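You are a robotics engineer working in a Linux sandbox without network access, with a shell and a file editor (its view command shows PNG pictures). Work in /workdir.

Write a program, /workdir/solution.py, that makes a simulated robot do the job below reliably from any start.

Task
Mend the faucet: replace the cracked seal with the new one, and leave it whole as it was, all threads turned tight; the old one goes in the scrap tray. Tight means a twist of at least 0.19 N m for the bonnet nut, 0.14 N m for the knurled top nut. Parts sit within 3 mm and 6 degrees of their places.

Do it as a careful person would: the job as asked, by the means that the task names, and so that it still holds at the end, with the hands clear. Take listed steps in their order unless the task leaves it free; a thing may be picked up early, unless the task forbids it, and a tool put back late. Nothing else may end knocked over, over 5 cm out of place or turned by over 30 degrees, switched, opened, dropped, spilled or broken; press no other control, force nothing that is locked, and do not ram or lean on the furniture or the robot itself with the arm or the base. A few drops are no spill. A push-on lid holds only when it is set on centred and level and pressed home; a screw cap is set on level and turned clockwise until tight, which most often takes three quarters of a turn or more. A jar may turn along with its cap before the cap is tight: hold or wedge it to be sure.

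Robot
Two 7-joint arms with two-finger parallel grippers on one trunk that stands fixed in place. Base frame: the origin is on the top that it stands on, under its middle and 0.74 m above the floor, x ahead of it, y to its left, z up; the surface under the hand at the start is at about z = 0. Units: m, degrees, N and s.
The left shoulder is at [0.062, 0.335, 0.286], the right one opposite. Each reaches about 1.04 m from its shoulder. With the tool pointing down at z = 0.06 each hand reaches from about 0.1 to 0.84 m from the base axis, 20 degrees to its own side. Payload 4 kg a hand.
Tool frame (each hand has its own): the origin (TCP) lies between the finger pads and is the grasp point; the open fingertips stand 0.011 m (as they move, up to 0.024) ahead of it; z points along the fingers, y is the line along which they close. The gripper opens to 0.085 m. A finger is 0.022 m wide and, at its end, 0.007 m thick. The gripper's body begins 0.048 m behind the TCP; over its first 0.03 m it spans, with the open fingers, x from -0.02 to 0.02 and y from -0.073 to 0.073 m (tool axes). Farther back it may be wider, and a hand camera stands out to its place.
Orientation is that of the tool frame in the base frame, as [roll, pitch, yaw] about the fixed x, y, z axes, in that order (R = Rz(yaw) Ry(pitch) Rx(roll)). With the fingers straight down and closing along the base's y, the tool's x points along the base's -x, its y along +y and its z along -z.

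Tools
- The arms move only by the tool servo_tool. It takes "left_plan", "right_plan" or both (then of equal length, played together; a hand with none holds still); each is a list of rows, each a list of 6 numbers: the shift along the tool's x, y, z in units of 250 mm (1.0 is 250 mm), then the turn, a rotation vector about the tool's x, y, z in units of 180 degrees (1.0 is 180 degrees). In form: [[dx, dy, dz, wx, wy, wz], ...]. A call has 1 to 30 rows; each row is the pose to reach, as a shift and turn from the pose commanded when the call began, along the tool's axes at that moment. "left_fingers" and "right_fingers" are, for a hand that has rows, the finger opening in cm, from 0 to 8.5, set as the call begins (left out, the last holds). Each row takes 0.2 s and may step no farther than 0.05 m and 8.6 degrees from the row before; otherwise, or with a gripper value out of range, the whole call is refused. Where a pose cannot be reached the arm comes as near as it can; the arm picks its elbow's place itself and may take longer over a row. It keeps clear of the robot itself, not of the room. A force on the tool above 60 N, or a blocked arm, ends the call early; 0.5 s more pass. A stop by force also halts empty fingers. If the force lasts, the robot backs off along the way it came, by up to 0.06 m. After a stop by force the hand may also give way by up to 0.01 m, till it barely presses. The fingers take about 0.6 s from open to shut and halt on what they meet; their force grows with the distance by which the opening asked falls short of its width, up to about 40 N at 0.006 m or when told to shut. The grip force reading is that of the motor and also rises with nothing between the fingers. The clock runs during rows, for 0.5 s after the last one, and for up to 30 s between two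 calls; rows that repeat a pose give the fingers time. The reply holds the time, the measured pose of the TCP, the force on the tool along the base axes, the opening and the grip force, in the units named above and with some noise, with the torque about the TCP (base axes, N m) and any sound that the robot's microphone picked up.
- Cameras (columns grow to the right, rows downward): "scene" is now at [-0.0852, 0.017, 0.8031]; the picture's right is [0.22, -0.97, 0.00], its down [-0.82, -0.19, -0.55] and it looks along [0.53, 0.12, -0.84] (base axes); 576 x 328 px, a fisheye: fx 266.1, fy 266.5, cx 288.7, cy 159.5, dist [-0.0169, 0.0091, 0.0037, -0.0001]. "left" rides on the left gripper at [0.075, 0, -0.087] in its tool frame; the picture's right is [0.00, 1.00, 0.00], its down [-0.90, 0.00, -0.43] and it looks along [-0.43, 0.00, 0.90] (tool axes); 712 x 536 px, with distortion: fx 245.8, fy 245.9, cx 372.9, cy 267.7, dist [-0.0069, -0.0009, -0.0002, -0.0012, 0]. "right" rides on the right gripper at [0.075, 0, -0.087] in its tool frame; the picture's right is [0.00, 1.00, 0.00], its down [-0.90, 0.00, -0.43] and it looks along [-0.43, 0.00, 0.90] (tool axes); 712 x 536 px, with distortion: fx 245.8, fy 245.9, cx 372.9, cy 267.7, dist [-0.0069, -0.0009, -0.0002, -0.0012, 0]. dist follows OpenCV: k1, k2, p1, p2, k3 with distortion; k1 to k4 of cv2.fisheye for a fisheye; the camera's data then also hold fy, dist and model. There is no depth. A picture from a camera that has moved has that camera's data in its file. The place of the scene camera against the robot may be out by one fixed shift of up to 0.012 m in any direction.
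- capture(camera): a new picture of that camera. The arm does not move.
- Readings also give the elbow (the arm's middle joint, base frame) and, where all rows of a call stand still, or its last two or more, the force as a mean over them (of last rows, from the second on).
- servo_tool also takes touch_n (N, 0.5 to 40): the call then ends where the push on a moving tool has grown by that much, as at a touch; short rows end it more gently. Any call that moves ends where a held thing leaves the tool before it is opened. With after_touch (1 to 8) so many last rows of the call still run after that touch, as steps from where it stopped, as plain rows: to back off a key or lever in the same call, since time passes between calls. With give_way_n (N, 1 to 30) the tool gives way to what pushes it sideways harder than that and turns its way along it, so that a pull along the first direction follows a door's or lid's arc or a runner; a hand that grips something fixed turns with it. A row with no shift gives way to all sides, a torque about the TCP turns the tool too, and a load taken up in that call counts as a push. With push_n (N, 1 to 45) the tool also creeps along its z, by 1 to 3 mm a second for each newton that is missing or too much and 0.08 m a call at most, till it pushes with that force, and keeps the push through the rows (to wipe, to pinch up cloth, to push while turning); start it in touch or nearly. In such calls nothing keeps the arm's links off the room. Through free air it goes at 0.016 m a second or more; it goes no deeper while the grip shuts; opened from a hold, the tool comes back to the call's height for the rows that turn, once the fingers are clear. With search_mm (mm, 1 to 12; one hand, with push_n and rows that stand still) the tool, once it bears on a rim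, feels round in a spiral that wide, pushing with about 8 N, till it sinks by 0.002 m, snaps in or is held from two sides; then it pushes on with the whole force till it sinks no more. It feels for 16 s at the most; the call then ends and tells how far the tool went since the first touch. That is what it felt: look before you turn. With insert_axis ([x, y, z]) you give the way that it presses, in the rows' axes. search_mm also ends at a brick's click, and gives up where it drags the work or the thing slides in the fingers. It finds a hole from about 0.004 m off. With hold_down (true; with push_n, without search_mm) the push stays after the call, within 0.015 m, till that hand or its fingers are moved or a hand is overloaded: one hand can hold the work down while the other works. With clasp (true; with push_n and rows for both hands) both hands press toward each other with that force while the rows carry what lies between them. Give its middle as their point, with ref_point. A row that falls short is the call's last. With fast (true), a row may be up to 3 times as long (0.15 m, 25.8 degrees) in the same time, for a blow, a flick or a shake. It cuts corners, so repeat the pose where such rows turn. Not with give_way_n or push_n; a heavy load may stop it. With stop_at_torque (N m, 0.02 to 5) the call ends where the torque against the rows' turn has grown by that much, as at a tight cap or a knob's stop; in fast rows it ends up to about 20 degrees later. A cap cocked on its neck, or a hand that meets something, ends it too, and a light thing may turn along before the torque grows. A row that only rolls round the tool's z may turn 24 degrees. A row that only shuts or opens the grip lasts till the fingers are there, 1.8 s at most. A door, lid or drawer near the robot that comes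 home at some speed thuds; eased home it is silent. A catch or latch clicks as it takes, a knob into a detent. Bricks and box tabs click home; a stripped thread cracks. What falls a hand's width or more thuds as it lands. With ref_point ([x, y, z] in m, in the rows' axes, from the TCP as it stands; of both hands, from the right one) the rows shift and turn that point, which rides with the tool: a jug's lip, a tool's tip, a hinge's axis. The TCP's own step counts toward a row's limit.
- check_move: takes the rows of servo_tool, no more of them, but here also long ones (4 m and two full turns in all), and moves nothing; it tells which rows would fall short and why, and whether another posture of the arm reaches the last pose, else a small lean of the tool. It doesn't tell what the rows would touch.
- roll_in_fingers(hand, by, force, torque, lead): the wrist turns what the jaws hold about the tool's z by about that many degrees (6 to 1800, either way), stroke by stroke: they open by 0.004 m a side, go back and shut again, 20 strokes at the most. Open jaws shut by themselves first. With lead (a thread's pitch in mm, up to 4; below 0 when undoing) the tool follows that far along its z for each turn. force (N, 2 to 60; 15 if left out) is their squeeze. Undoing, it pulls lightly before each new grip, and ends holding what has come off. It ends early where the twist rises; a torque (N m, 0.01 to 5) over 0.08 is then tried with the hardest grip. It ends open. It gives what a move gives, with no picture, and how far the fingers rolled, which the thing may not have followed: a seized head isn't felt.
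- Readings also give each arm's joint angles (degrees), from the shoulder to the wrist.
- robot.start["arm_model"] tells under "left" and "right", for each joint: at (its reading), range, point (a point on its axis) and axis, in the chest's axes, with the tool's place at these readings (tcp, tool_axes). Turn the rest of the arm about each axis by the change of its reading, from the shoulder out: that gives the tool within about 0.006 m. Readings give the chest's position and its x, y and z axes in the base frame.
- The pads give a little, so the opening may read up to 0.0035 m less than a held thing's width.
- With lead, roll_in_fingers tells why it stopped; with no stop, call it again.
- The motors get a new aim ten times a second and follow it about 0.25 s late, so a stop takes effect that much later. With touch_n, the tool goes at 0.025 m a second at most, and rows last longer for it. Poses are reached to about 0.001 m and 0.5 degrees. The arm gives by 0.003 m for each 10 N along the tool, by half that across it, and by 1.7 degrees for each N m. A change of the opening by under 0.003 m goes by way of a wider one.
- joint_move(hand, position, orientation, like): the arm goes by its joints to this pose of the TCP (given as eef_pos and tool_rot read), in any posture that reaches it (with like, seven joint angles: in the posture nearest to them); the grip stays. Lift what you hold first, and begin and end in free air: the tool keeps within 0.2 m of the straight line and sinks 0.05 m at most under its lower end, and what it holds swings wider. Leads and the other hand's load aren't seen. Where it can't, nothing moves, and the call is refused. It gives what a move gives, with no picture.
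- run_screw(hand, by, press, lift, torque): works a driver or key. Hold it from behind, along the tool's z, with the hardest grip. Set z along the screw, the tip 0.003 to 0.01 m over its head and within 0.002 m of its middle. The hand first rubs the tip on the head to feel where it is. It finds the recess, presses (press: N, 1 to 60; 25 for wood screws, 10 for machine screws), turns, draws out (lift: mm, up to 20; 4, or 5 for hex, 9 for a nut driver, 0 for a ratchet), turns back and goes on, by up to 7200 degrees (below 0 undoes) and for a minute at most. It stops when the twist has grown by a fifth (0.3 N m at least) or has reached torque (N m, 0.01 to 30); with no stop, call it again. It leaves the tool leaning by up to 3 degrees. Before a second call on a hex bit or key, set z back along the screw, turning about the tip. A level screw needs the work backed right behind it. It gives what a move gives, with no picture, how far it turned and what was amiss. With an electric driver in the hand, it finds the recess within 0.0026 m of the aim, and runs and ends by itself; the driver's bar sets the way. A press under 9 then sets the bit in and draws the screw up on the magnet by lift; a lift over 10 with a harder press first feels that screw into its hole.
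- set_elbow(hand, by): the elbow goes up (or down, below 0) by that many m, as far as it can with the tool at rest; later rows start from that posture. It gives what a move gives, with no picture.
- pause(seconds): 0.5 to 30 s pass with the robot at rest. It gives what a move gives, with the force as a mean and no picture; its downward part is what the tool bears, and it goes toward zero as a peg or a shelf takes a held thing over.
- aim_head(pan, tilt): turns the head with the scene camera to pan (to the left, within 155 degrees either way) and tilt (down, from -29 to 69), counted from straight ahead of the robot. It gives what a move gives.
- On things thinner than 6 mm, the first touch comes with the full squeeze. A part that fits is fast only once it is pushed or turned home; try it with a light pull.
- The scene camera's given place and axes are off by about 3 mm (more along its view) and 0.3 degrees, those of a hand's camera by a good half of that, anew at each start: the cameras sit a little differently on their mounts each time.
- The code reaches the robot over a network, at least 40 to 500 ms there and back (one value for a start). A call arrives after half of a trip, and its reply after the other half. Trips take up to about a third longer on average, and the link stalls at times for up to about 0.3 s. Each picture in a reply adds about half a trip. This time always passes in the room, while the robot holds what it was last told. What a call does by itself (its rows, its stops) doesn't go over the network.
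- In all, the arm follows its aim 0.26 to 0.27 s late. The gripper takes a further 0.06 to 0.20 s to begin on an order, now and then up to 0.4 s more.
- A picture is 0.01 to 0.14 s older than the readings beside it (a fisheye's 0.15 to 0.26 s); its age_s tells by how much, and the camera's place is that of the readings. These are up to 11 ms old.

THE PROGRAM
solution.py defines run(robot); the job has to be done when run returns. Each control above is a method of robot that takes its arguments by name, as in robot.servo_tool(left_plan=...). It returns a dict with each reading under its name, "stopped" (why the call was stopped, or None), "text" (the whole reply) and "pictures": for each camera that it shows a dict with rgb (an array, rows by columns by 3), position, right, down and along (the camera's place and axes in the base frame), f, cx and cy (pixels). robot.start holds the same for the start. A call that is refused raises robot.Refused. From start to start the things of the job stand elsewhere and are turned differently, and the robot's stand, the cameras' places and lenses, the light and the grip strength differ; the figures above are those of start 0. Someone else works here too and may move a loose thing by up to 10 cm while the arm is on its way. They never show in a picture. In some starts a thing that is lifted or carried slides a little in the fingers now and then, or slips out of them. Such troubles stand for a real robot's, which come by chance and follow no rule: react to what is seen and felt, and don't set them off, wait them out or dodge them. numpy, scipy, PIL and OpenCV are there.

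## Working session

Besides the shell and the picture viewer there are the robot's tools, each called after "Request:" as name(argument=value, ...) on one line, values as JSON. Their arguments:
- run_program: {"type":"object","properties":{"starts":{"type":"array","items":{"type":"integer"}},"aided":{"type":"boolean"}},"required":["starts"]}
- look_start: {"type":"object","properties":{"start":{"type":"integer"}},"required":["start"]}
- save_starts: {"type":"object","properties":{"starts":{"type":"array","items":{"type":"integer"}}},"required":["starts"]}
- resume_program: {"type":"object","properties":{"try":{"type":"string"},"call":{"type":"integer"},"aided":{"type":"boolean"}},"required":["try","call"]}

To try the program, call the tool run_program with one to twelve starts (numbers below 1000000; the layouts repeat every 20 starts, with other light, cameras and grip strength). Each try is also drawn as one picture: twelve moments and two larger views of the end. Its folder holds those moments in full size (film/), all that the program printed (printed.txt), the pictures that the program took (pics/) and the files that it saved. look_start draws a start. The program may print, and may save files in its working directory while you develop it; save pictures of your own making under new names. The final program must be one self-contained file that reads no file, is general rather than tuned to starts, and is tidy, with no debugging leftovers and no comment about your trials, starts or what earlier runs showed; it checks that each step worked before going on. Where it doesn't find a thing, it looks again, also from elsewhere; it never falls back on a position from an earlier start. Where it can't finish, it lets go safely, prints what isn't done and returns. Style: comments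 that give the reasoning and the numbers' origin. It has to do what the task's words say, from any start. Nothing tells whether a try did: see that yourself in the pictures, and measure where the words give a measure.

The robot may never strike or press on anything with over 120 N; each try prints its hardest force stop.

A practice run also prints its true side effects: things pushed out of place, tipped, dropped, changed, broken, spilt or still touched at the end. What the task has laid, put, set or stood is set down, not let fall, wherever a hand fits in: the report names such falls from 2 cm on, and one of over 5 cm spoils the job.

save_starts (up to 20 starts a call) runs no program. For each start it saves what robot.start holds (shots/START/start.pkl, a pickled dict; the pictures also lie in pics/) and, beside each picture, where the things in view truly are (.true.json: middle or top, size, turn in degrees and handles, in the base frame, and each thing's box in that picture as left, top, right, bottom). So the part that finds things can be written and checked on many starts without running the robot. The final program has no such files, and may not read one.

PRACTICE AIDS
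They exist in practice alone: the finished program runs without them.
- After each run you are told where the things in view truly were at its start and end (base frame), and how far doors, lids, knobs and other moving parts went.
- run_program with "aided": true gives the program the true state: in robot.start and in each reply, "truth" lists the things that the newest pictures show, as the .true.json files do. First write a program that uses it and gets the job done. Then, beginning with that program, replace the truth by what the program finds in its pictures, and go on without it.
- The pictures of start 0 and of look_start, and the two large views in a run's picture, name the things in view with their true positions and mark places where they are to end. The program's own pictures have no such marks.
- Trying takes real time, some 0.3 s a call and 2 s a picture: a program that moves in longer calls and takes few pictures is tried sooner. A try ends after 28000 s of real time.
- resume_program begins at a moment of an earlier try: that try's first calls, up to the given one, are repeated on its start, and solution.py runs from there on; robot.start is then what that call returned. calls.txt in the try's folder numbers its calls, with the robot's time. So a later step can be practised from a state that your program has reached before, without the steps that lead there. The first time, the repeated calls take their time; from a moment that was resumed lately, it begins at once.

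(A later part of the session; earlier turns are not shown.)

```bash
cd /workdir/runs; cat $(ls -d * | tail -1)/printed.txt | sed 's/left joints allow.*//' | grep -v '^ *$'
```

```text
[a] t=5.2 p=[0.4999, 0.2185, 0.0502] rot=[-180.0, -0.1, 180.0] F=[-0.5, -0.1, 0.7] T=[-0.01, 0.02, 0.01] w=0.0852 g=0.0 J=[8.8, 39.7, -7.8, 103.8, 8.2, 37.2, 158.5] stop=None
[pre] t=6.8 p=[0.5003, 0.2204, 0.0323] rot=[-180.0, 0.0, -179.9] F=[0.1, -0.4, 0.0] T=[-0.03, -0.01, 0.01] w=0.0852 g=0.2 J=[8.8, 41.7, -7.5, 104.5, 8.9, 34.4, 158.2] stop=None
[touch 8.5] t=10.2 p=[0.4999, 0.2202, 0.0109] rot=[-180.0, 0.0, -179.9] F=[-0.1, -0.1, 0.9] T=[-0.01, -0.02, 0.01] w=0.0852 g=0.2 J=[7.4, 44.4, -9.6, 104.9, 12.9, 31.7, 154.6] stop=stopped in row 13 (left hand): the force on the tool changed by as much as was asked; the commanded pose now lies on the row's line, as far along as the tool got
[pre] t=11.9 p=[0.5003, 0.2204, 0.0314] rot=[180.0, 0.0, 179.7] F=[-0.2, -0.2, 0.0] T=[-0.02, 0.01, 0.02] w=0.0605 g=0.2 J=[6.6, 42.1, -10.8, 104.3, 12.7, 34.7, 155.1] stop=None
[touch 6.0] t=14.3 p=[0.4999, 0.2201, 0.0189] rot=[180.0, 0.0, 179.7] F=[-0.6, 0.0, -0.1] T=[0.01, -0.03, 0.0] w=0.0605 g=0.1 J=[6.9, 43.6, -10.4, 104.7, 13.3, 32.9, 154.5] stop=stopped in row 9 (left hand): the force on the tool changed by as much as was asked; the commanded pose now lies on the row's line, as far along as the tool got
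[pre] t=16.0 p=[0.5006, 0.2208, 0.0323] rot=[180.0, -0.1, -179.8] F=[0.1, 0.1, 0.3] T=[-0.03, 0.01, -0.02] w=0.0485 g=0.2 J=[6.5, 42.1, -11.0, 104.2, 12.9, 34.9, 154.5] stop=None
[touch 4.8] t=18.1 p=[0.4999, 0.2201, 0.0213] rot=[180.0, -0.1, -179.8] F=[-0.6, 0.3, 0.7] T=[-0.02, -0.01, 0.0] w=0.0485 g=0.1 J=[6.7, 43.3, -10.7, 104.6, 13.4, 33.4, 153.9] stop=stopped in row 8 (left hand): the force on the tool changed by as much as was asked; the commanded pose now lies on the row's line, as far along as the tool got
[pre] t=19.8 p=[0.5, 0.2199, 0.0318] rot=[180.0, 0.3, 180.0] F=[0.0, -0.3, -0.3] T=[-0.04, 0.01, 0.02] w=0.0248 g=0.1 J=[6.5, 42.0, -11.2, 104.7, 13.4, 34.3, 154.1] stop=None
[touch 2.4] t=21.6 p=[0.5001, 0.2201, 0.0242] rot=[180.0, 0.2, 180.0] F=[-0.1, 0.2, 0.7] T=[-0.03, 0.03, -0.01] w=0.0248 g=0.0 J=[6.6, 42.9, -11.0, 104.8, 13.8, 33.4, 153.8] stop=stopped in row 6 (left hand): the force on the tool changed by as much as was asked; the commanded pose now lies on the row's line, as far along as the tool got
[pre] t=23.3 p=[0.5001, 0.2199, 0.0316] rot=[-179.9, -0.2, 179.9] F=[-0.1, -0.5, -0.1] T=[0.0, 0.0, -0.01] w=0.0 g=29.0 J=[6.0, 42.3, -11.7, 104.2, 13.5, 35.0, 154.2] stop=None
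[touch 0.0] t=25.1 p=[0.5002, 0.2199, 0.024] rot=[-179.9, -0.2, 179.9] F=[-1.0, 0.8, 0.7] T=[-0.01, 0.01, -0.02] w=0.0 g=28.7 J=[6.1, 43.2, -11.5, 104.4, 13.9, 33.9, 153.9] stop=stopped in row 6 (left hand): the force on the tool changed by as much as was asked; the commanded pose now lies on the row's line, as far along as the tool got
[at nut] t=29.8 p=[0.4997, 0.0608, 0.1465] rot=[179.8, -0.1, 180.0] F=[-0.6, 0.1, -0.2] T=[-0.04, 0.0, 0.0] w=0.0401 g=0.0 J=[21.9, 37.8, -15.9, 85.2, 11.5, 58.7, 139.3] stop=None
[at nut] t=30.9 p=[0.5008, 0.0599, 0.1475] rot=[179.8, 0.0, -179.9] F=[0.0, -1.2, -0.3] T=[-0.02, -0.02, 0.0] w=0.0401 g=0.1 J=[21.9, 37.9, -15.9, 84.9, 11.5, 59.0, 139.3] stop=None
      T bonnet nut [0.5, 0.06, 0.079] yaw -180.0 tilt 0 [0.064, 0.093]
      T knurled top nut [0.5, 0.06, 0.129] yaw -180.0 tilt 0 [0.12, 0.137]
[shut] t=32.7 p=[0.5009, 0.06, 0.1475] rot=[-179.8, 0.1, -179.9] F=[-0.4, 0.5, 1.1] T=[-0.08, 0.01, -0.01] w=0.0243 g=39.6 J=[21.7, 37.7, -16.0, 85.2, 11.3, 58.5, 139.5] stop=None
[open] t=34.2 p=[0.5009, 0.06, 0.1474] rot=[-179.8, 0.1, -179.9] F=[-0.2, 0.1, -0.7] T=[-0.01, -0.01, 0.03] w=0.04 g=0.0 J=[21.7, 37.7, -16.0, 85.2, 11.3, 58.5, 139.5] stop=None
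[off y 1.5] t=35.2 p=[0.4996, 0.0621, 0.1478] rot=[-179.8, 0.1, -179.9] F=[0.1, -0.1, 0.7] T=[-0.02, 0.03, 0.0] w=0.04 g=0.0 J=[21.5, 37.5, -16.1, 85.7, 11.3, 58.2, 139.5] stop=None
[shut] t=37.1 p=[0.4998, 0.0601, 0.1467] rot=[180.0, 0.0, 179.9] F=[-0.3, -2.5, 0.8] T=[0.04, 0.0, 0.07] w=0.0243 g=39.9 J=[21.8, 37.8, -16.0, 85.4, 11.5, 58.5, 139.4] stop=None
[open] t=38.4 p=[0.5, 0.0618, 0.1475] rot=[180.0, 0.0, 179.9] F=[-0.5, -0.1, -0.1] T=[0.01, 0.01, 0.02] w=0.04 g=0.1 J=[21.6, 37.6, -16.1, 85.5, 11.5, 58.5, 139.5] stop=None
[at nut] t=39.5 p=[0.5003, 0.0597, 0.1463] rot=[179.9, 0.0, 179.9] F=[-0.1, -0.2, -0.3] T=[-0.01, -0.02, 0.01] w=0.04 g=0.1 J=[21.8, 37.9, -16.0, 85.2, 11.5, 58.5, 139.4] stop=None
[roll] t=76.1 p=[0.5001, 0.0602, 0.1485] rot=[-179.8, 0.0, -0.8] F=[0.1, -0.4, -0.6] T=[0.0, 0.0, 0.01] w=0.036 g=0.1 J=[43.4, 37.1, 19.8, 86.1, -13.5, 59.3, -19.6] stop=None
       fingers rolled: -360.0 | strokes: 4
      T faucet lever [0.5, 0.03, 0.111] yaw -180.0 tilt 1 [0.102, 0.12]
      T bonnet nut [0.5, 0.06, 0.079] yaw -180.0 tilt 0 [0.064, 0.093]
      T knurled top nut [0.5, 0.06, 0.13] yaw -180.0 tilt 0 [0.121, 0.138]
[roll] t=117.9 p=[0.5001, 0.0596, 0.1509] rot=[-179.3, -0.3, -0.6] F=[-0.8, 0.7, 0.2] T=[-0.01, 0.02, -0.02] w=0.036 g=0.1 J=[38.8, 36.4, 11.4, 85.6, -6.9, 58.9, -25.3] stop=None
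       fingers rolled: -360.0 | strokes: 4
      T faucet lever [0.5, 0.03, 0.111] yaw -180.0 tilt 1 [0.102, 0.12]
      T bonnet nut [0.5, 0.06, 0.079] yaw -180.0 tilt 0 [0.064, 0.093]
      T knurled top nut [0.5, 0.06, 0.131] yaw -180.0 tilt 0 [0.122, 0.139]
[roll] t=159.9 p=[0.5002, 0.0597, 0.1529] rot=[-178.5, -0.6, -0.3] F=[0.5, 0.4, -0.5] T=[-0.01, 0.03, 0.0] w=0.037 g=0.1 J=[38.4, 36.3, 10.0, 85.1, -5.0, 59.3, -27.4] stop=None
       fingers rolled: -360.0 | strokes: 4
      T faucet lever [0.5, 0.03, 0.111] yaw -180.0 tilt 1 [0.102, 0.12]
      T bonnet nut [0.5, 0.06, 0.079] yaw -180.0 tilt 0 [0.064, 0.093]
      T knurled top nut [0.5, 0.06, 0.132] yaw -179.0 tilt 0 [0.123, 0.14]
[roll] t=203.3 p=[0.4994, 0.0597, 0.1551] rot=[-178.4, -0.3, -0.6] F=[0.2, 0.8, 0.4] T=[0.0, 0.01, -0.01] w=0.037 g=0.1 J=[40.1, 36.4, 12.9, 84.9, -7.0, 60.1, -25.6] stop=None
       fingers rolled: -360.0 | strokes: 4
      T faucet lever [0.5, 0.03, 0.111] yaw -180.0 tilt 1 [0.102, 0.12]
      T bonnet nut [0.5, 0.06, 0.079] yaw -180.0 tilt 0 [0.064, 0.093]
      T knurled top nut [0.5, 0.06, 0.133] yaw -178.0 tilt 0 [0.124, 0.141]
```

```bash
cd /workdir/dev && cat > lib1.py <<'EOF'
import numpy as np, cv2, json, pickle
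from scipy.spatial.transform import Rotation as Rot

def Rz(a): return Rot.from_euler('z', a, degrees=True).as_matrix()
def Ry(a): return Rot.from_euler('y', a, degrees=True).as_matrix()
def down(yaw, tilt=0.0):
    """tool pointing down; yaw 0: camera on the base's side of the TCP; tilt>0: fingers ahead, camera low"""
    return Rz(yaw) @ Ry(-tilt) @ np.diag([-1., 1, -1])
UP = np.array([0,0,1.])
class Arm:
    def __init__(s, robot, side, st):
        s.robot, s.side, s.st = robot, side, st
        s.sync()
    def sync(s): s.pc, s.Rc = s.p, s.R
    @property
    def r(s): return s.st['r']
    @property
    def p(s): return np.array(s.r[s.side+'_eef_pos'], float)
    @property
    def R(s): return Rot.from_euler('xyz', s.r[s.side+'_tool_rot'], degrees=True).as_matrix()
    @property
    def F(s): return np.array(s.r[s.side+'_wrist_force'], float)
    @property
    def T(s): return np.array(s.r[s.side+'_torque'], float)
    @property
    def w(s): return s.r[s.side+'_width']
    @property
    def J(s): return s.r[s.side+'_joint angles']
    def play(s, poses, fingers=None, **kw):
        rows = [[*map(float, s.Rc.T@(p-s.pc)/0.25), *map(float, Rot.from_matrix(s.Rc.T@R).as_rotvec(degrees=True)/180)] for p,R in poses]
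        a = {s.side+'_plan': rows}
        if fingers is not None: a[s.side+'_fingers'] = fingers
        r = s.st['r'] = s.robot.servo_tool(**a, **kw)
        if r['stopped'] or 'push_n' in kw or 'give_way_n' in kw or 'out of reach' in r['text']:
            s.sync()
        else:
            s.pc, s.Rc = np.array(poses[-1][0], float), poses[-1][1]
        return r
    def line(s, p, R=None, step=0.04, astep=8.0, frm=None):
        p0, R0 = frm or (s.pc, s.Rc)
        R = R0 if R is None else R
        d = np.array(p, float)-p0
        w = Rot.from_matrix(R0.T@R).as_rotvec()
        n = max(1, int(np.ceil(max(np.linalg.norm(d)/step, np.degrees(np.linalg.norm(w))/astep))))
        return [(p0+d*k/n, R0@Rot.from_rotvec(w*k/n).as_matrix()) for k in range(1,n+1)]
    def roll(s, by, frm=None, astep=23.5):
        p0, R0 = frm or (s.pc, s.Rc)
        n = max(1,int(np.ceil(abs(by)/astep)))
        return [(p0, R0@Rz(by*k/n)) for k in range(1,n+1)]
    def here(s): return [(s.pc, s.Rc)]
    def run(s, poses, fingers=None, **kw):
        for k in range(0, len(poses), 30):
            r = s.play(poses[k:k+30], fingers if k==0 else None, **kw)
            if r['stopped']: break
        return r
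    def move(s, p, R=None, fingers=None, step=0.04, astep=8.0, hold=0, **kw):
        ps = s.line(p, R, step, astep)
        return s.run(ps+[ps[-1]]*hold, fingers, **kw)
    def by(s, d, **kw): return s.move(s.pc+np.array(d), **kw)
    def grip(s, f, n=1, **kw):
        return s.play(s.here()*n, f, **kw)
    def log(s, tag):
        r = s.r
        e = (s.p-s.pc)*1000
        print(f"[{tag}] t={r['time_s']} p={r[s.side+'_eef_pos']} e={np.round(e,1).tolist()} rot={r[s.side+'_tool_rot']} F={r[s.side+'_wrist_force']} T={r[s.side+'_torque']} w={s.w} g={r[s.side+'_grasp_force']} J7={s.J[6]}" + (f" STOP={r['stopped']}" if r['stopped'] else ''))
        extra = [l for l in r['text'].split('\n') if not l.startswith(('time_s','left_','right_','chest','head pan','left joints allow','right joints allow','stopped'))]
        if extra: print('      ', ' | '.join(extra))
    def cam_at(s, c, R):
        return np.array(c) - R @ np.array([0.075, 0, -0.087])

def look(robot, cam, names=None):
    r = robot.capture(camera=cam)
    for t in r.get('truth') or []:
        if 'centre' in t and (names is None or any(n in t['name'] for n in names)):
            print('      T', t['name'], t['centre'], 'yaw', t['yaw'], 'tilt', t['tilt'], t['foot_top_z'])
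    return r
EOF
cat > e3.py <<'EOF'
def run(robot):
    st = {'r': robot.start}
    L = Arm(robot, 'left', st); Rr = Arm(robot, 'right', st)
    Rr.move([0.25,-0.3,0.42], down(0))
    R = down(0)
    L.move([0.5,0.06,0.2], R, fingers=3.4); L.log('a')
    for z in (0.19,0.18,0.179,0.178,0.17):
        L.move([0.5,0.06,z], R); L.log('a')
    L.move([0.5,0.06,0.16], R, step=0.002); L.log('slow')
    L.run(L.roll(165-L.J[6])); L.log('wound')
    L.move([0.5,0.06,0.146]); L.log('at nut')
    z=0.146
    for k in range(12):
        p0=L.pc.copy()
        ps=L.here()+L.line(p0+0.001*UP)
        ps+=L.roll(-329, ps[-1])
        ps+=L.line(p0+0.003*UP, frm=ps[-1]); ps+=[ps[-1]]*2
        L.play(ps, 0); L.log(f'undo{k}')
        if k%3==0: look(robot,'left',['top nut'])
        if abs(L.F[2])<2 and L.p[2]>p0[2]+0.0025: break
        p0[2]+=0.00091
        ps=L.here()+L.line(p0)
        ps+=L.roll(329, ps[-1])
        L.play(ps, 3.2); L.log('back')
    L.by([0,0,0.02],step=0.005); L.log('lift')
    look(robot,'left',['top nut','lever'])
EOF
cat lib1.py e3.py > ../solution.py
cat > /workdir/dev/last.sh <<'EOF'
#!/bin/bash
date; cd /workdir/runs; d=$(ls -d * | tail -1); echo $d; cat $d/printed.txt
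EOF
chmod +x last.sh
```

```text
(no output)
```

Request:
run_program(starts=[0], aided=true)

```text
start 0: the program ran to its end; ended at 100 s after 28 calls; force stops 0; side effects: wf top is still touched; picture: runs/004_start0/film.png
truly, at the start (base frame, m): new seal middle [0.381, 0.265, 0.005], turned 137.0 degrees; swivel spout middle [0.431, 0.06, 0.055], turned -180.0 degrees; glide ring middle [0.499, 0.06, 0.059], turned -180.0 degrees; dome trim middle [0.5, 0.06, 0.094], turned -180.0 degrees; faucet lever middle [0.5, 0.03, 0.111], turned -180.0 degrees; bonnet nut middle [0.5, 0.06, 0.079], turned -180.0 degrees; knurled top nut middle [0.5, 0.06, 0.129], turned -180.0 degrees; cracked seal middle [0.5, 0.06, 0.014], turned -180.0 degrees; scrap tray top [0.77, 0.06, 0.004], turned -180.0 degrees; faucet leaflet middle [0.591, -0.294, 0.133], turned -161.0 degrees
truly, at the end (base frame, m): new seal middle [0.381, 0.265, 0.005], turned 137.0 degrees; swivel spout middle [0.431, 0.06, 0.055], turned -180.0 degrees; glide ring middle [0.499, 0.06, 0.059], turned -180.0 degrees; dome trim middle [0.5, 0.06, 0.094], turned -180.0 degrees; faucet lever middle [0.5, 0.03, 0.111], turned -179.0 degrees; bonnet nut middle [0.5, 0.06, 0.079], turned -180.0 degrees; knurled top nut middle [0.5, 0.06, 0.157], turned -38.0 degrees; cracked seal middle [0.5, 0.06, 0.014], turned -180.0 degrees; scrap tray top [0.77, 0.06, 0.004], turned -180.0 degrees; scrap tray middle [0.77, 0.06, 0.013], turned -180.0 degrees; faucet leaflet middle [0.591, -0.294, 0.133], turned -161.0 degrees
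.3
[undo0] t=19.9 p=[0.4999, 0.0601, 0.1466] e=[-0.1, 0.1, -2.4] rot=[179.8, -0.1, 128.9] F=[2.1, 0.3, -7.0] T=[0.01, -0.01, 0.02] w=0.0236 g=39.3 J7=-113.7
      T knurled top nut [0.5, 0.06, 0.13] yaw 149.0 tilt 0 [0.121, 0.138]
[back] t=26.3 p=[0.5002, 0.06, 0.1477] e=[0.2, 0.0, 0.8] rot=[-180.0, -0.1, 159.6] F=[0.3, 0.2, 0.6] T=[-0.02, 0.02, 0.0] w=0.0319 g=0.0 J7=126.6
[undo1] t=32.7 p=[0.5, 0.0601, 0.1481] e=[0.0, 0.1, -1.8] rot=[-180.0, 0.2, 128.7] F=[0.5, 1.5, -6.1] T=[0.03, -0.02, 0.02] w=0.0235 g=40.0 J7=-118.5
[back] t=39.2 p=[0.5006, 0.0597, 0.148] e=[0.6, -0.3, 0.2] rot=[-179.8, 0.2, 159.7] F=[-0.6, -0.4, 1.0] T=[0.01, 0.02, -0.02] w=0.0322 g=0.1 J7=128.6
[undo2] t=46.0 p=[0.5002, 0.0598, 0.1495] e=[0.2, -0.2, -1.3] rot=[179.9, 0.0, 128.8] F=[1.2, 0.3, -3.6] T=[-0.04, -0.02, -0.02] w=0.0238 g=39.7 J7=-123.0
[back] t=51.9 p=[0.4999, 0.0603, 0.1486] e=[-0.1, 0.3, -0.1] rot=[-179.7, 0.0, 159.6] F=[-0.8, 0.3, -0.1] T=[-0.02, 0.05, 0.0] w=0.032 g=0.1 J7=126.4
[undo3] t=58.4 p=[0.4997, 0.0602, 0.1495] e=[-0.3, 0.2, -2.2] rot=[-179.9, 0.0, 129.1] F=[-0.7, 4.0, -4.7] T=[0.02, 0.0, -0.01] w=0.0237 g=39.6 J7=-120.9
      T knurled top nut [0.5, 0.06, 0.132] yaw 56.0 tilt 0 [0.124, 0.141]
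[back] t=65.2 p=[0.5006, 0.0594, 0.1501] e=[0.6, -0.6, 0.5] rot=[-179.8, 0.2, 159.4] F=[0.6, 0.1, -0.4] T=[0.01, -0.04, -0.01] w=0.0322 g=0.0 J7=128.9
[undo4] t=71.9 p=[0.4999, 0.0604, 0.1506] e=[-0.1, 0.4, -2.0] rot=[180.0, 0.2, 128.8] F=[1.3, 1.5, -5.5] T=[0.02, -0.02, 0.03] w=0.0238 g=39.5 J7=-118.1
[back] t=78.5 p=[0.4998, 0.0595, 0.1508] e=[-0.2, -0.5, 0.3] rot=[180.0, 0.0, 159.6] F=[0.0, 1.0, 0.7] T=[0.01, -0.02, -0.02] w=0.0326 g=0.0 J7=126.3
[undo5] t=85.2 p=[0.5001, 0.0605, 0.1511] e=[0.1, 0.5, -2.4] rot=[-179.9, 0.1, 128.8] F=[1.2, 0.9, -5.7] T=[0.02, -0.04, -0.02] w=0.024 g=40.0 J7=-120.7
[back] t=91.8 p=[0.5005, 0.0604, 0.152] e=[0.5, 0.4, 0.5] rot=[179.9, 0.1, 159.9] F=[-0.3, -0.3, 0.3] T=[0.01, 0.04, -0.03] w=0.0322 g=0.0 J7=128.4
[undo6] t=98.3 p=[0.4998, 0.0597, 0.1542] e=[-0.2, -0.3, -0.3] rot=[-180.0, 0.0, 128.7] F=[0.0, -0.1, -0.2] T=[-0.02, -0.02, 0.01] w=0.0231 g=39.2 J7=-118.6
      T knurled top nut [0.5, 0.06, 0.137] yaw -38.0 tilt 0 [0.128, 0.145]
[lift] t=100.0 p=[0.4998, 0.0597, 0.1748] e=[-0.2, -0.3, 0.3] rot=[-180.0, 0.0, 128.7] F=[0.7, 0.2, 0.6] T=[-0.03, -0.01, -0.01] w=0.0231 g=40.2 J7=-119.8
      T faucet lever [0.5, 0.03, 0.111] yaw -179.0 tilt 1 [0.101, 0.121]
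      T knurled top nut [0.5, 0.06, 0.158] yaw -38.0 tilt 0 [0.149, 0.166]
```

```bash
/workdir/dev/last.sh | head -30
```

```text
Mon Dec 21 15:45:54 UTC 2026
004_start0
[a] t=4.9 p=[0.4992, 0.0593, 0.1998] e=[-0.8, -0.7, -0.2] rot=[179.9, -0.1, -179.9] F=[-0.3, 0.0, -0.9] T=[-0.02, -0.01, 0.03] w=0.0343 g=0.1 J7=144.5
[a] t=5.8 p=[0.4992, 0.0596, 0.1901] e=[-0.8, -0.4, 0.1] rot=[-180.0, -0.1, -179.8] F=[-0.5, -0.8, 0.5] T=[-0.02, -0.01, 0.0] w=0.0343 g=0.1 J7=144.4
[a] t=6.7 p=[0.4999, 0.0596, 0.1803] e=[-0.1, -0.4, 0.3] rot=[-180.0, -0.1, -179.8] F=[0.1, 0.8, 0.5] T=[0.0, -0.02, 0.01] w=0.0343 g=0.1 J7=145.2
[a] t=7.5 p=[0.4997, 0.0599, 0.1789] e=[-0.3, -0.1, -0.1] rot=[-180.0, -0.1, -179.9] F=[0.1, 0.2, -0.2] T=[-0.02, -0.04, 0.0] w=0.0343 g=0.1 J7=145.2
[a] t=8.4 p=[0.4998, 0.0598, 0.1779] e=[-0.2, -0.2, -0.1] rot=[-180.0, -0.1, -179.8] F=[-0.4, 0.3, 0.5] T=[0.01, 0.06, -0.02] w=0.0343 g=0.1 J7=145.1
[a] t=9.2 p=[0.4999, 0.0595, 0.1698] e=[-0.1, -0.5, -0.2] rot=[-180.0, -0.1, -179.9] F=[0.3, 0.5, -0.1] T=[0.03, -0.02, 0.0] w=0.0343 g=0.1 J7=145.0
[slow] t=11.2 p=[0.4993, 0.0594, 0.1602] e=[-0.7, -0.6, 0.2] rot=[-180.0, -0.1, -179.9] F=[-0.2, 0.6, 1.0] T=[0.02, 0.01, -0.01] w=0.0343 g=0.0 J7=144.8
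[wound] t=12.3 p=[0.4997, 0.06, 0.1603] e=[-0.3, 0.0, 0.3] rot=[-180.0, 0.0, 159.8] F=[-0.6, -0.3, 0.2] T=[0.02, 0.0, 0.0] w=0.0343 g=0.1 J7=155.9
[at nut] t=13.1 p=[0.4998, 0.0595, 0.1455] e=[-0.2, -0.5, -0.5] rot=[-180.0, -0.1, 159.8] F=[0.5, 0.5, 0.0] T=[0.03, -0.02, -0.01] w=0.0343 g=0.1 J7=155.3
[undo0] t=19.9 p=[0.4999, 0.0601, 0.1466] e=[-0.1, 0.1, -2.4] rot=[179.8, -0.1, 128.9] F=[2.1, 0.3, -7.0] T=[0.01, -0.01, 0.02] w=0.0236 g=39.3 J7=-113.7
      T knurled top nut [0.5, 0.06, 0.13] yaw 149.0 tilt 0 [0.121, 0.138]
[back] t=26.3 p=[0.5002, 0.06, 0.1477] e=[0.2, 0.0, 0.8] rot=[-180.0, -0.1, 159.6] F=[0.3, 0.2, 0.6] T=[-0.02, 0.02, 0.0] w=0.0319 g=0.0 J7=126.6
[undo1] t=32.7 p=[0.5, 0.0601, 0.1481] e=[0.0, 0.1, -1.8] rot=[-180.0, 0.2, 128.7] F=[0.5, 1.5, -6.1] T=[0.03, -0.02, 0.02] w=0.0235 g=40.0 J7=-118.5
[back] t=39.2 p=[0.5006, 0.0597, 0.148] e=[0.6, -0.3, 0.2] rot=[-179.8, 0.2, 159.7] F=[-0.6, -0.4, 1.0] T=[0.01, 0.02, -0.02] w=0.0322 g=0.1 J7=128.6
[undo2] t=46.0 p=[0.5002, 0.0598, 0.1495] e=[0.2, -0.2, -1.3] rot=[179.9, 0.0, 128.8] F=[1.2, 0.3, -3.6] T=[-0.04, -0.02, -0.02] w=0.0238 g=39.7 J7=-123.0
[back] t=51.9 p=[0.4999, 0.0603, 0.1486] e=[-0.1, 0.3, -0.1] rot=[-179.7, 0.0, 159.6] F=[-0.8, 0.3, -0.1] T=[-0.02, 0.05, 0.0] w=0.032 g=0.1 J7=126.4
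[undo3] t=58.4 p=[0.4997, 0.0602, 0.1495] e=[-0.3, 0.2, -2.2] rot=[-179.9, 0.0, 129.1] F=[-0.7, 4.0, -4.7] T=[0.02, 0.0, -0.01] w=0.0237 g=39.6 J7=-120.9
      T knurled top nut [0.5, 0.06, 0.132] yaw 56.0 tilt 0 [0.124, 0.141]
[back] t=65.2 p=[0.5006, 0.0594, 0.1501] e=[0.6, -0.6, 0.5] rot=[-179.8, 0.2, 159.4] F=[0.6, 0.1, -0.4] T=[0.01, -0.04, -0.01] w=0.0322 g=0.0 J7=128.9
[undo4] t=71.9 p=[0.4999, 0.0604, 0.1506] e=[-0.1, 0.4, -2.0] rot=[180.0, 0.2, 128.8] F=[1.3, 1.5, -5.5] T=[0.02, -0.02, 0.03] w=0.0238 g=39.5 J7=-118.1
[back] t=78.5 p=[0.4998, 0.0595, 0.1508] e=[-0.2, -0.5, 0.3] rot=[180.0, 0.0, 159.6] F=[0.0, 1.0, 0.7] T=[0.01, -0.02, -0.02] w=0.0326 g=0.0 J7=126.3
[undo5] t=85.2 p=[0.5001, 0.0605, 0.1511] e=[0.1, 0.5, -2.4] rot=[-179.9, 0.1, 128.8] F=[1.2, 0.9, -5.7] T=[0.02, -0.04, -0.02] w=0.024 g=40.0 J7=-120.7
[back] t=91.8 p=[0.5005, 0.0604, 0.152] e=[0.5, 0.4, 0.5] rot=[179.9, 0.1, 159.9] F=[-0.3, -0.3, 0.3] T=[0.01, 0.04, -0.03] w=0.0322 g=0.0 J7=128.4
[undo6] t=98.3 p=[0.4998, 0.0597, 0.1542] e=[-0.2, -0.3, -0.3] rot=[-180.0, 0.0, 128.7] F=[0.0, -0.1, -0.2] T=[-0.02, -0.02, 0.01] w=0.0231 g=39.2 J7=-118.6
      T knurled top nut [0.5, 0.06, 0.137] yaw -38.0 tilt 0 [0.128, 0.145]
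[lift] t=100.0 p=[0.4998, 0.0597, 0.1748] e=[-0.2, -0.3, 0.3] rot=[-180.0, 0.0, 128.7] F=[0.7, 0.2, 0.6] T=[-0.03, -0.01, -0.01] w=0.0231 g=40.2 J7=-119.8
      T faucet lever [0.5, 0.03, 0.111] yaw -179.0 tilt 1 [0.101, 0.121]
      T knurled top nut [0.5, 0.06, 0.158] yaw -38.0 tilt 0 [0.149, 0.166]
```

```bash
cd /workdir/dev && tail -4 ../runs/004_start0/calls.txt; cat > e4.py <<'EOF'
A=np.array([0.5,0.06,0])
def side(robot, L, names=None, z=0.135):
    p,R=L.pc.copy(),L.Rc.copy()
    L.move([0.5,0.16,0.22], down(-90,20))
    L.move([0.5,0.095,z+0.03], down(-90,35))
    look(robot,'left',names)
    L.move([0.5,0.12,0.22], down(-90,20))
def put(L, xy, z, f):
    L.move([*L.pc[:2],0.19]); L.move([*xy,0.19]); L.move([*xy,z+0.006])
    L.move([*xy,z-0.006], touch_n=3, step=0.004); L.log('put')
    L.grip(f); L.move([*xy,0.19])
def run(robot):
    st = {'r': robot.start}
    L = Arm(robot, 'left', st)
    L.move([0.5,0.06,0.19], down(0))
    put(L,[0.62,0.2],0.026,4.5)
    L.move(A+0.175*UP, down(0), fingers=8.5); look(robot,'left',['top nut','lever'])
    side(robot,L,[])
    L.move(A+0.175*UP, down(90), fingers=4.5); L.log('over lever')
    L.move(A+0.129*UP); look(robot,'left',['lever'])
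    L.grip(0,2); L.log('lever shut'); look(robot,'left',['lever'])
    L.by([0,0,0.005],step=0.0025,hold=2); L.log('lever up'); 
    L.by([0,0,0.03],step=0.005,hold=2); L.log('lever up'); look(robot,'left',['lever','dome'])
    put(L,[0.54,0.22],0.026,4.5); L.move([0.54,0.22,0.08]); look(robot,'left',['lever','dome'])
    L.move([0.54,0.22,0.19])
    L.move(A+0.165*UP, down(0), fingers=8.5); look(robot,'left',[])
    side(robot,L,[])
    L.move(A+0.175*UP, down(0), fingers=6.5)
    L.move(A+0.109*UP); 
    L.grip(0,2); L.log('dome shut'); look(robot,'left',['dome'])
    L.by([0,0,0.005],step=0.0025,hold=2); L.log('dome up'); 
    L.by([0,0,0.05],step=0.01,hold=2); L.log('dome up'); look(robot,'left',['lever','dome'])
    put(L,[0.46,0.2],0.023,6.5)
    L.move(A+0.165*UP, down(0), fingers=8.5); look(robot,'left',['dome'])
    side(robot,L,[])
    L.move(A+0.175*UP, down(-20), fingers=6.5); L.log('end')
EOF
cat lib1.py e4.py > ../solution.py
```

```text
25 98.3 s servo_tool
26 98.5 s capture
27 100.0 s servo_tool
28 100.2 s capture
```

Request:
resume_program(try="004_start0", call=27, aided=true)

```text
start 0: the program ran to its end; ended at 181 s after 56 calls; force stops 1, the hardest at 60 N; side effects: none; picture: runs/005_start0/film.png
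truly, at the start (base frame, m): new seal middle [0.381, 0.265, 0.005], turned 137.0 degrees; swivel spout middle [0.431, 0.06, 0.055], turned -180.0 degrees; glide ring middle [0.499, 0.06, 0.059], turned -180.0 degrees; dome trim middle [0.5, 0.06, 0.094], turned -180.0 degrees; faucet lever middle [0.5, 0.03, 0.111], turned -180.0 degrees; bonnet nut middle [0.5, 0.06, 0.079], turned -180.0 degrees; knurled top nut middle [0.5, 0.06, 0.129], turned -180.0 degrees; cracked seal middle [0.5, 0.06, 0.014], turned -180.0 degrees; scrap tray top [0.77, 0.06, 0.004], turned -180.0 degrees; faucet leaflet middle [0.591, -0.294, 0.133], turned -161.0 degrees
truly, at the end (base frame, m): new seal middle [0.381, 0.265, 0.005], turned 137.0 degrees; swivel spout middle [0.431, 0.06, 0.055], turned -180.0 degrees; glide ring middle [0.499, 0.06, 0.059], turned -180.0 degrees; dome trim middle [0.5, 0.06, 0.094], turned 180.0 degrees; faucet lever middle [0.461, 0.171, 0.008], turned 180.0 degrees; bonnet nut middle [0.5, 0.06, 0.079], turned -180.0 degrees; knurled top nut middle [0.621, 0.201, 0.009], turned 13.0 degrees; cracked seal middle [0.5, 0.06, 0.014], turned -180.0 degrees; scrap tray top [0.77, 0.06, 0.004], turned -180.0 degrees; scrap tray middle [0.77, 0.06, 0.013], turned -180.0 degrees; faucet leaflet middle [0.591, -0.294, 0.133], turned -161.0 degrees
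, -1.0] T=[-0.02, 0.0, 0.0] w=0.0 g=32.0 J7=-175.4
      T faucet lever [0.5, 0.03, 0.111] yaw -179.0 tilt 1 [0.102, 0.12]
[lever up] t=126.2 p=[0.5, 0.0793, 0.1861] e=[1.0, 0.6, 0.3] rot=[-170.8, 5.3, -152.8] F=[0.2, 0.6, -0.2] T=[0.0, -0.05, -0.01] w=0.0 g=31.8 J7=-175.4
[lever up] t=127.7 p=[0.4972, 0.0788, 0.2023] e=[0.0, 0.0, 0.0] rot=[-171.3, 5.4, -153.4] F=[0.0, -0.5, 0.0] T=[-0.01, 0.02, 0.04] w=0.0 g=31.5 J7=-175.4
       left hand out of reach, approached as far as the arm can: row 4 (row 4: joint 6, 7 at its end (1 is at the shoulder); short by 0.005 m and 1.0 degrees)
      T dome trim [0.5, 0.06, 0.094] yaw -180.0 tilt 0 [0.086, 0.103]
      T faucet lever [0.5, 0.03, 0.111] yaw -179.0 tilt 1 [0.102, 0.12]
[put] t=133.8 p=[0.5397, 0.2178, 0.0252] e=[0.0, 0.0, 0.0] rot=[-171.1, 5.2, -153.4] F=[-1.1, 0.5, 0.7] T=[0.01, 0.07, -0.03] w=0.0 g=32.0 J7=-152.0 STOP=stopped in row 4 (left hand): the force on the tool changed by as much as was asked; the commanded pose now lies on the row's line, as far along as the tool got
      T dome trim [0.5, 0.06, 0.094] yaw -180.0 tilt 0 [0.086, 0.103]
      T faucet lever [0.5, 0.03, 0.111] yaw -179.0 tilt 1 [0.102, 0.12]
[dome shut] t=156.8 p=[0.5011, 0.0532, 0.1351] e=[1.1, -6.8, 26.1] rot=[-176.7, 0.7, 179.8] F=[-5.8, -7.1, 46.3] T=[-1.32, 0.22, 0.07] w=0.0388 g=37.6 J7=-158.1
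      T dome trim [0.5, 0.06, 0.094] yaw -180.0 tilt 0 [0.086, 0.103]
[dome up] t=159.3 p=[0.5013, 0.0551, 0.1366] e=[1.3, -4.9, 22.6] rot=[-177.0, 0.5, 179.8] F=[-3.0, -6.7, 41.0] T=[-1.07, 0.29, 0.25] w=0.0339 g=36.7 J7=-158.1
[dome up] t=161.3 p=[0.4995, 0.0609, 0.1641] e=[-0.5, 0.9, 0.1] rot=[179.8, -0.1, 179.8] F=[-0.3, -0.4, -0.1] T=[0.0, -0.01, 0.0] w=0.023 g=38.3 J7=-160.5
      T dome trim [0.5, 0.06, 0.094] yaw 180.0 tilt 0 [0.086, 0.103]
      T faucet lever [0.499, 0.032, 0.131] yaw 180.0 tilt 8 [0.117, 0.146]
[put] t=166.9 p=[0.4614, 0.2016, 0.0389] e=[0.0, 0.0, 0.0] rot=[179.8, -0.1, 179.8] F=[1.2, -0.1, 0.0] T=[-0.03, -0.02, 0.0] w=0.023 g=37.9 J7=-131.1 STOP=stopped in row 2 (left hand): the force on the tool changed by as much as was asked; the commanded pose now lies on the row's line, as far along as the tool got
       stops so far: 1, the hardest at 60 N
      T dome trim [0.5, 0.06, 0.094] yaw 180.0 tilt 0 [0.086, 0.103]
[end] t=181.2 p=[0.5003, 0.0599, 0.1748] e=[0.3, -0.1, -0.2] rot=[179.9, -0.2, 160.2] F=[0.8, -0.5, -0.5] T=[0.0, 0.02, -0.02] w=0.0648 g=0.1 J7=-142.3
       stops so far: 1, the hardest at 60 N
```

```bash
/workdir/dev/last.sh | head -20; ls /workdir/runs/005*/pics | grep png
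```

```text
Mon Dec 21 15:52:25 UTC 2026
005_start0
[put] t=106.3 p=[0.6202, 0.2006, 0.0256] e=[0.0, 0.0, 0.0] rot=[179.8, 0.2, -180.0] F=[-0.8, 0.5, 0.2] T=[-0.01, -0.01, 0.01] w=0.0231 g=40.1 J7=-151.6 STOP=stopped in row 4 (left hand): the force on the tool changed by as much as was asked; the commanded pose now lies on the row's line, as far along as the tool got
      T faucet lever [0.5, 0.03, 0.111] yaw -179.0 tilt 1 [0.102, 0.12]
      T knurled top nut [0.621, 0.201, 0.009] yaw 13.0 tilt 0 [0.0, 0.017]
[over lever] t=121.8 p=[0.5002, 0.0821, 0.1913] e=[0.0, 0.0, 0.0] rot=[-170.8, 5.4, -152.4] F=[-0.3, 0.6, 0.3] T=[-0.01, 0.01, 0.01] w=0.0452 g=0.1 J7=-175.4
       left hand out of reach, approached as far as the arm can: row 16 (row 16: joint 6, 7 at its end (1 is at the shoulder); short by 0.004 m and 9.0 degrees)
      T faucet lever [0.5, 0.03, 0.111] yaw -179.0 tilt 1 [0.102, 0.12]
[lever shut] t=124.3 p=[0.4991, 0.0788, 0.1809] e=[0.1, 0.1, 0.1] rot=[-170.8, 5.3, -152.8] F=[0.6, 0.8, -1.0] T=[-0.02, 0.0, 0.0] w=0.0 g=32.0 J7=-175.4
      T faucet lever [0.5, 0.03, 0.111] yaw -179.0 tilt 1 [0.102, 0.12]
[lever up] t=126.2 p=[0.5, 0.0793, 0.1861] e=[1.0, 0.6, 0.3] rot=[-170.8, 5.3, -152.8] F=[0.2, 0.6, -0.2] T=[0.0, -0.05, -0.01] w=0.0 g=31.8 J7=-175.4
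[lever up] t=127.7 p=[0.4972, 0.0788, 0.2023] e=[0.0, 0.0, 0.0] rot=[-171.3, 5.4, -153.4] F=[0.0, -0.5, 0.0] T=[-0.01, 0.02, 0.04] w=0.0 g=31.5 J7=-175.4
       left hand out of reach, approached as far as the arm can: row 4 (row 4: joint 6, 7 at its end (1 is at the shoulder); short by 0.005 m and 1.0 degrees)
      T dome trim [0.5, 0.06, 0.094] yaw -180.0 tilt 0 [0.086, 0.103]
      T faucet lever [0.5, 0.03, 0.111] yaw -179.0 tilt 1 [0.102, 0.12]
[put] t=133.8 p=[0.5397, 0.2178, 0.0252] e=[0.0, 0.0, 0.0] rot=[-171.1, 5.2, -153.4] F=[-1.1, 0.5, 0.7] T=[0.01, 0.07, -0.03] w=0.0 g=32.0 J7=-152.0 STOP=stopped in row 4 (left hand): the force on the tool changed by as much as was asked; the commanded pose now lies on the row's line, as far along as the tool got
      T dome trim [0.5, 0.06, 0.094] yaw -180.0 tilt 0 [0.086, 0.103]
      T faucet lever [0.5, 0.03, 0.111] yaw -179.0 tilt 1 [0.102, 0.12]
[dome shut] t=156.8 p=[0.5011, 0.0532, 0.1351] e=[1.1, -6.8, 26.1] rot=[-176.7, 0.7, 179.8] F=[-5.8, -7.1, 46.3] T=[-1.32, 0.22, 0.07] w=0.0388 g=37.6 J7=-158.1
      T dome trim [0.5, 0.06, 0.094] yaw -180.0 tilt 0 [0.086, 0.103]
054_left.png
058_left.png
063_left.png
065_left.png
068_left.png
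078_left.png
081_left.png
085_left.png
091_left.png
094_left.png
103_left.png
107_left.png
```

```bash
cd /workdir; cat > dev/mont.py <<'EOF'
import sys
from PIL import Image, ImageDraw
import glob
run=sorted(glob.glob('/workdir/runs/'+sys.argv[1]+'*'))[0]
x0,y0,x1,y1=map(int,sys.argv[2].split(',')); sc=float(sys.argv[3]); cols=int(sys.argv[4])
names=sys.argv[5:] or [f.split('/')[-1][:-4] for f in sorted(glob.glob(run+'/pics/*.png')) if 'scene' not in f]
w,h=int((x1-x0)*sc),int((y1-y0)*sc)
im=Image.new('RGB',(w*cols,h*((len(names)+cols-1)//cols)))
for k,n in enumerate(names):
    f=sorted(glob.glob(run+'/pics/'+n+'*.png'))[0]
    a=Image.open(f).crop((x0,y0,x1,y1)).rotate(180).resize((w,h),Image.BICUBIC)
    ImageDraw.Draw(a).text((3,3),n,fill=(255,255,0))
    im.paste(a,((k%cols)*w,(k//cols)*h))
im.save('/workdir/pics/m.png')
EOF
python3 dev/mont.py 005 252,180,492,420 2.2 3 054 058 091 094 103 107
```

```text
(no output)
```

View /workdir/pics/m.png

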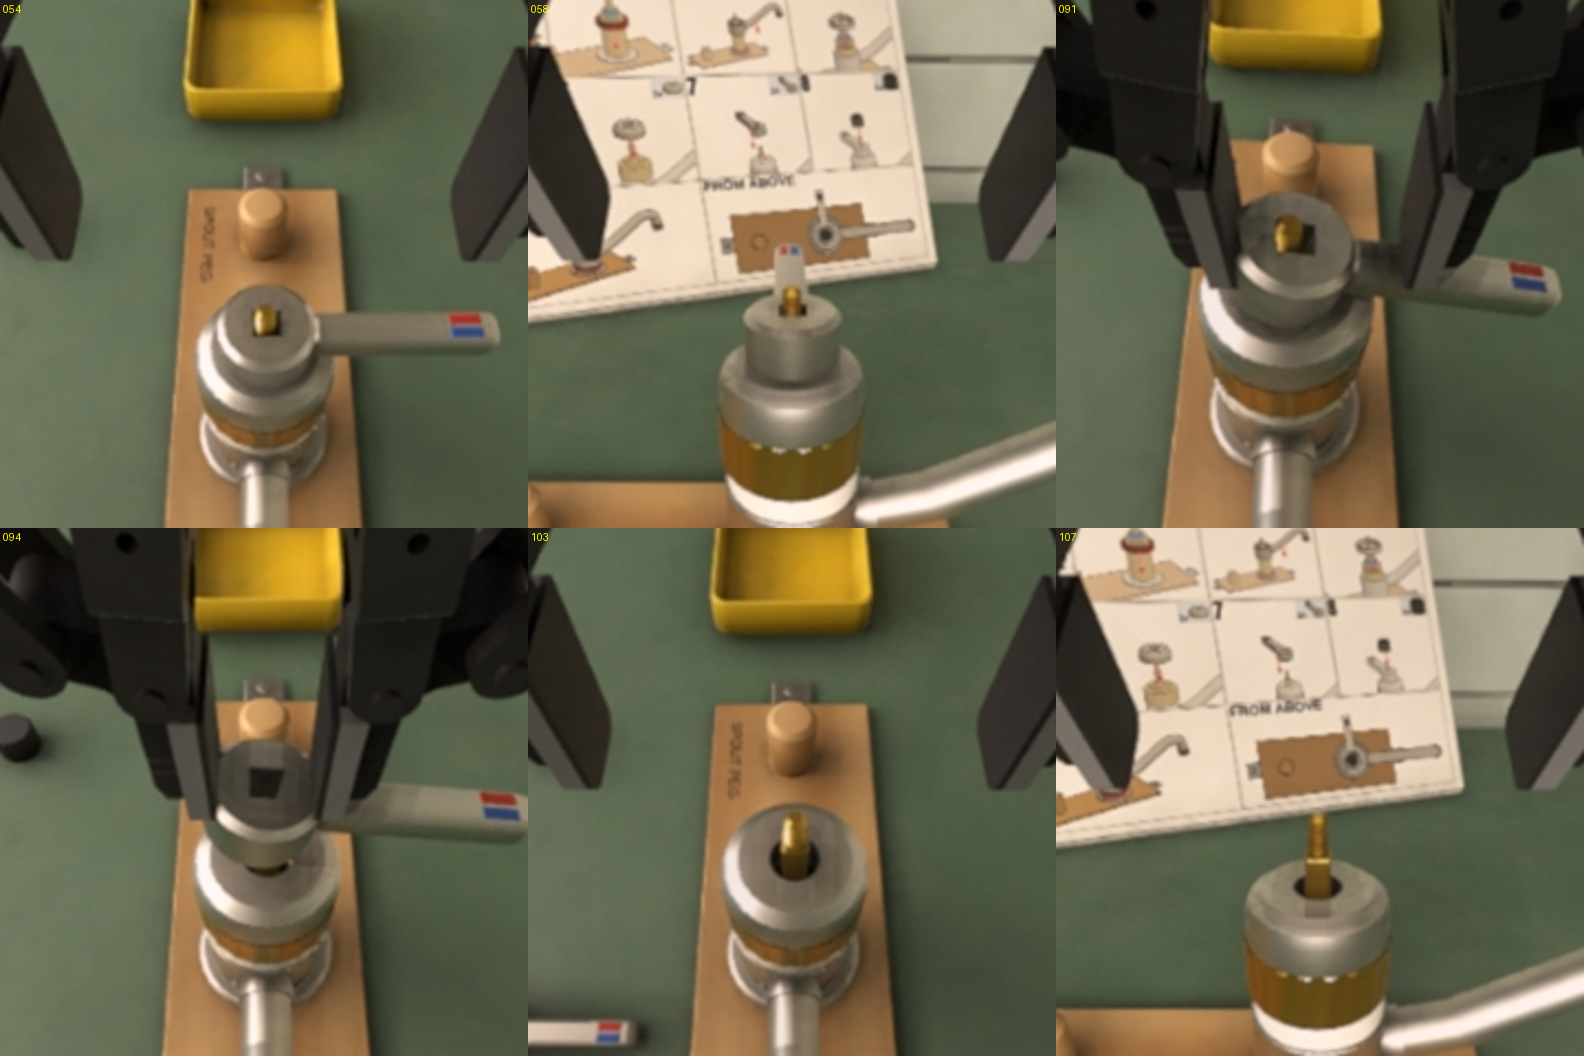

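```bash
cd /workdir/dev && tail -2 ../runs/005_start0/calls.txt; cat > kin.py <<'EOF'
class Kin:
    def __init__(s, start, side):
        m = start['arm_model'][side]
        C = np.array(start['chest axes'], float).T; o = np.array(start['chest position'], float)
        s.q0 = np.radians(m['at']); s.lim = np.radians(m['range'])
        s.pt = np.array(m['point'])@C.T+o; s.ax = np.array(m['axis'])@C.T
        s.ax /= np.linalg.norm(s.ax,axis=1)[:,None]
        s.tcp = C@m['tcp']+o; s.R = Rot.from_matrix(C@np.array(m['tool_axes']).T).as_matrix()
    def fk(s, q):
        R, t = np.eye(3), np.zeros(3); pts=[]; axs=[]
        Q = Rot.from_rotvec(s.ax*(q-s.q0)[:,None]).as_matrix()
        for i in range(7):
            pts.append(R@s.pt[i]+t); axs.append(R@s.ax[i])
            t = t+R@(s.pt[i]-Q[i]@s.pt[i]); R = R@Q[i]
        return R@s.tcp+t, R@s.R, np.array(pts), np.array(axs)
    def follow(s, q, poses):
        q = np.array(q, float); out=[]
        for p,R in poses:
            for it in range(8):
                pp,RR,pts,axs = s.fk(q)
                e = np.r_[p-pp, 0.3*Rot.from_matrix(R@RR.T).as_rotvec()]
                if np.linalg.norm(e)<1e-3: break
                J = np.vstack([np.cross(axs, pp-pts).T, 0.3*axs.T])
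                q += J.T@np.linalg.solve(J@J.T+1e-4*np.eye(6), e)
            out.append(q.copy())
        return np.array(out), np.linalg.norm(e)
def yawtilt(R):
    y = R[:,1]; yaw = np.degrees(np.arctan2(-y[0], y[1]))
    z = Rz(-yaw)@R[:,2]
    return yaw, np.degrees(np.arctan2(z[0], -z[2]))
def go(s, p, yaw, tilt=0, fingers=None, hold=0, **kw):
    y0,t0 = yawtilt(s.Rc); d=(yaw-y0+180)%360-180
    best=None
    for dd in (d, d-360*np.sign(d+1e-9)):
        n = max(1,int(np.ceil(max(np.linalg.norm(p-s.pc)/0.04, np.hypot(dd,tilt-t0)/8.0))))
        ps=[(s.pc+(np.array(p)-s.pc)*k/n, down(y0+dd*k/n, t0+(tilt-t0)*k/n)) for k in range(1,n+1)]
        qs,e = s.kin.follow(np.radians(s.J), ps)
        c=abs(qs[-1,6])
        if best is None or c<best[0]-0.35: best=(c,ps)
    ps=best[1]
    return s.run(ps+[ps[-1]]*hold, fingers, **kw)
Arm.go=go
def arms(robot):
    st={'r':robot.start}
    s0 = robot.start if 'arm_model' in robot.start else pickle.load(open('/workdir/shots/0/start.pkl','rb'))
    out=[]
    for side in ('left','right'):
        a=Arm(robot,side,st); a.kin=Kin(s0,side); out.append(a)
    print('arm_model' in robot.start)
    return st,*out
def put(L, xy, z, f, top=0.19):
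    L.move([*L.pc[:2],top]); L.move([*xy,top]); L.move([*xy,z+0.006])
    L.move([*xy,z-0.006], touch_n=3, step=0.004); L.log('put')
    L.grip(f); L.move([*xy,top])
EOF
cat > e5.py <<'EOF'
A=np.array([0.5,0.06,0])
def run(robot):
    st,L,Rr=arms(robot)
    L.go(A+0.175*UP, -75,fingers=6.5); L.log('a')
    L.move(A+0.109*UP, touch_n=5); L.log('a')
    L.grip(0,2); L.log('dome shut'); look(robot,'left',['dome'])
    L.by([0,0,0.005],step=0.0025,hold=2); L.log('dome up'); 
    L.by([0,0,0.05],step=0.01,hold=2); L.log('dome up'); look(robot,'left',['dome'])
    put(L,[0.62,0.28],0.023,6.5)
    L.move(A+0.165*UP, fingers=8.5); look(robot,'left',['dome'])
    L.run(L.roll(329),fingers=6.2); L.log('wound')
    L.move(A+0.089*UP, touch_n=5); L.log('at bonnet')
    for k in range(10):
        p0=L.pc.copy(); p0[:2]=A[:2]
        ps=L.here()+L.line(p0+0.001*UP)
        ps+=L.roll(-329, ps[-1])
        ps+=L.line(p0+0.004*UP, frm=ps[-1]); ps+=[ps[-1]]*2
        L.play(ps, 0); L.log(f'undo{k}')
        if k%2==0: look(robot,'left',['bonnet'])
        if L.r['stopped']: return
        if abs(L.F[2])<2.5 and L.p[2]>p0[2]+0.0033: break
        p0[2]+=0.00137
        ps=L.here()+L.line(p0)
        ps+=L.roll(329, ps[-1])
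        L.play(ps, 6.2, fast=True); L.log('back')
    L.by([0,0,0.07],step=0.01,hold=2); L.log('lift')
    look(robot,'left',['bonnet','ring'])
    put(L,[0.70,0.22],0.024,6.5)
    L.go(A+0.165*UP, -75, fingers=8.5); look(robot,'left',['bonnet'])
    L.go([0.5,0.11,0.15], -90, 40); look(robot,'left',[]);
    L.go([0.5,0.11,0.11], -90, 50); look(robot,'left',[]);
    L.go([0.5,0.11,0.15], -90, 38); L.log('end')
EOF
cat lib1.py kin.py e5.py > ../solution.py
```

```text
82 178.5 s servo_tool
83 181.2 s servo_tool
```

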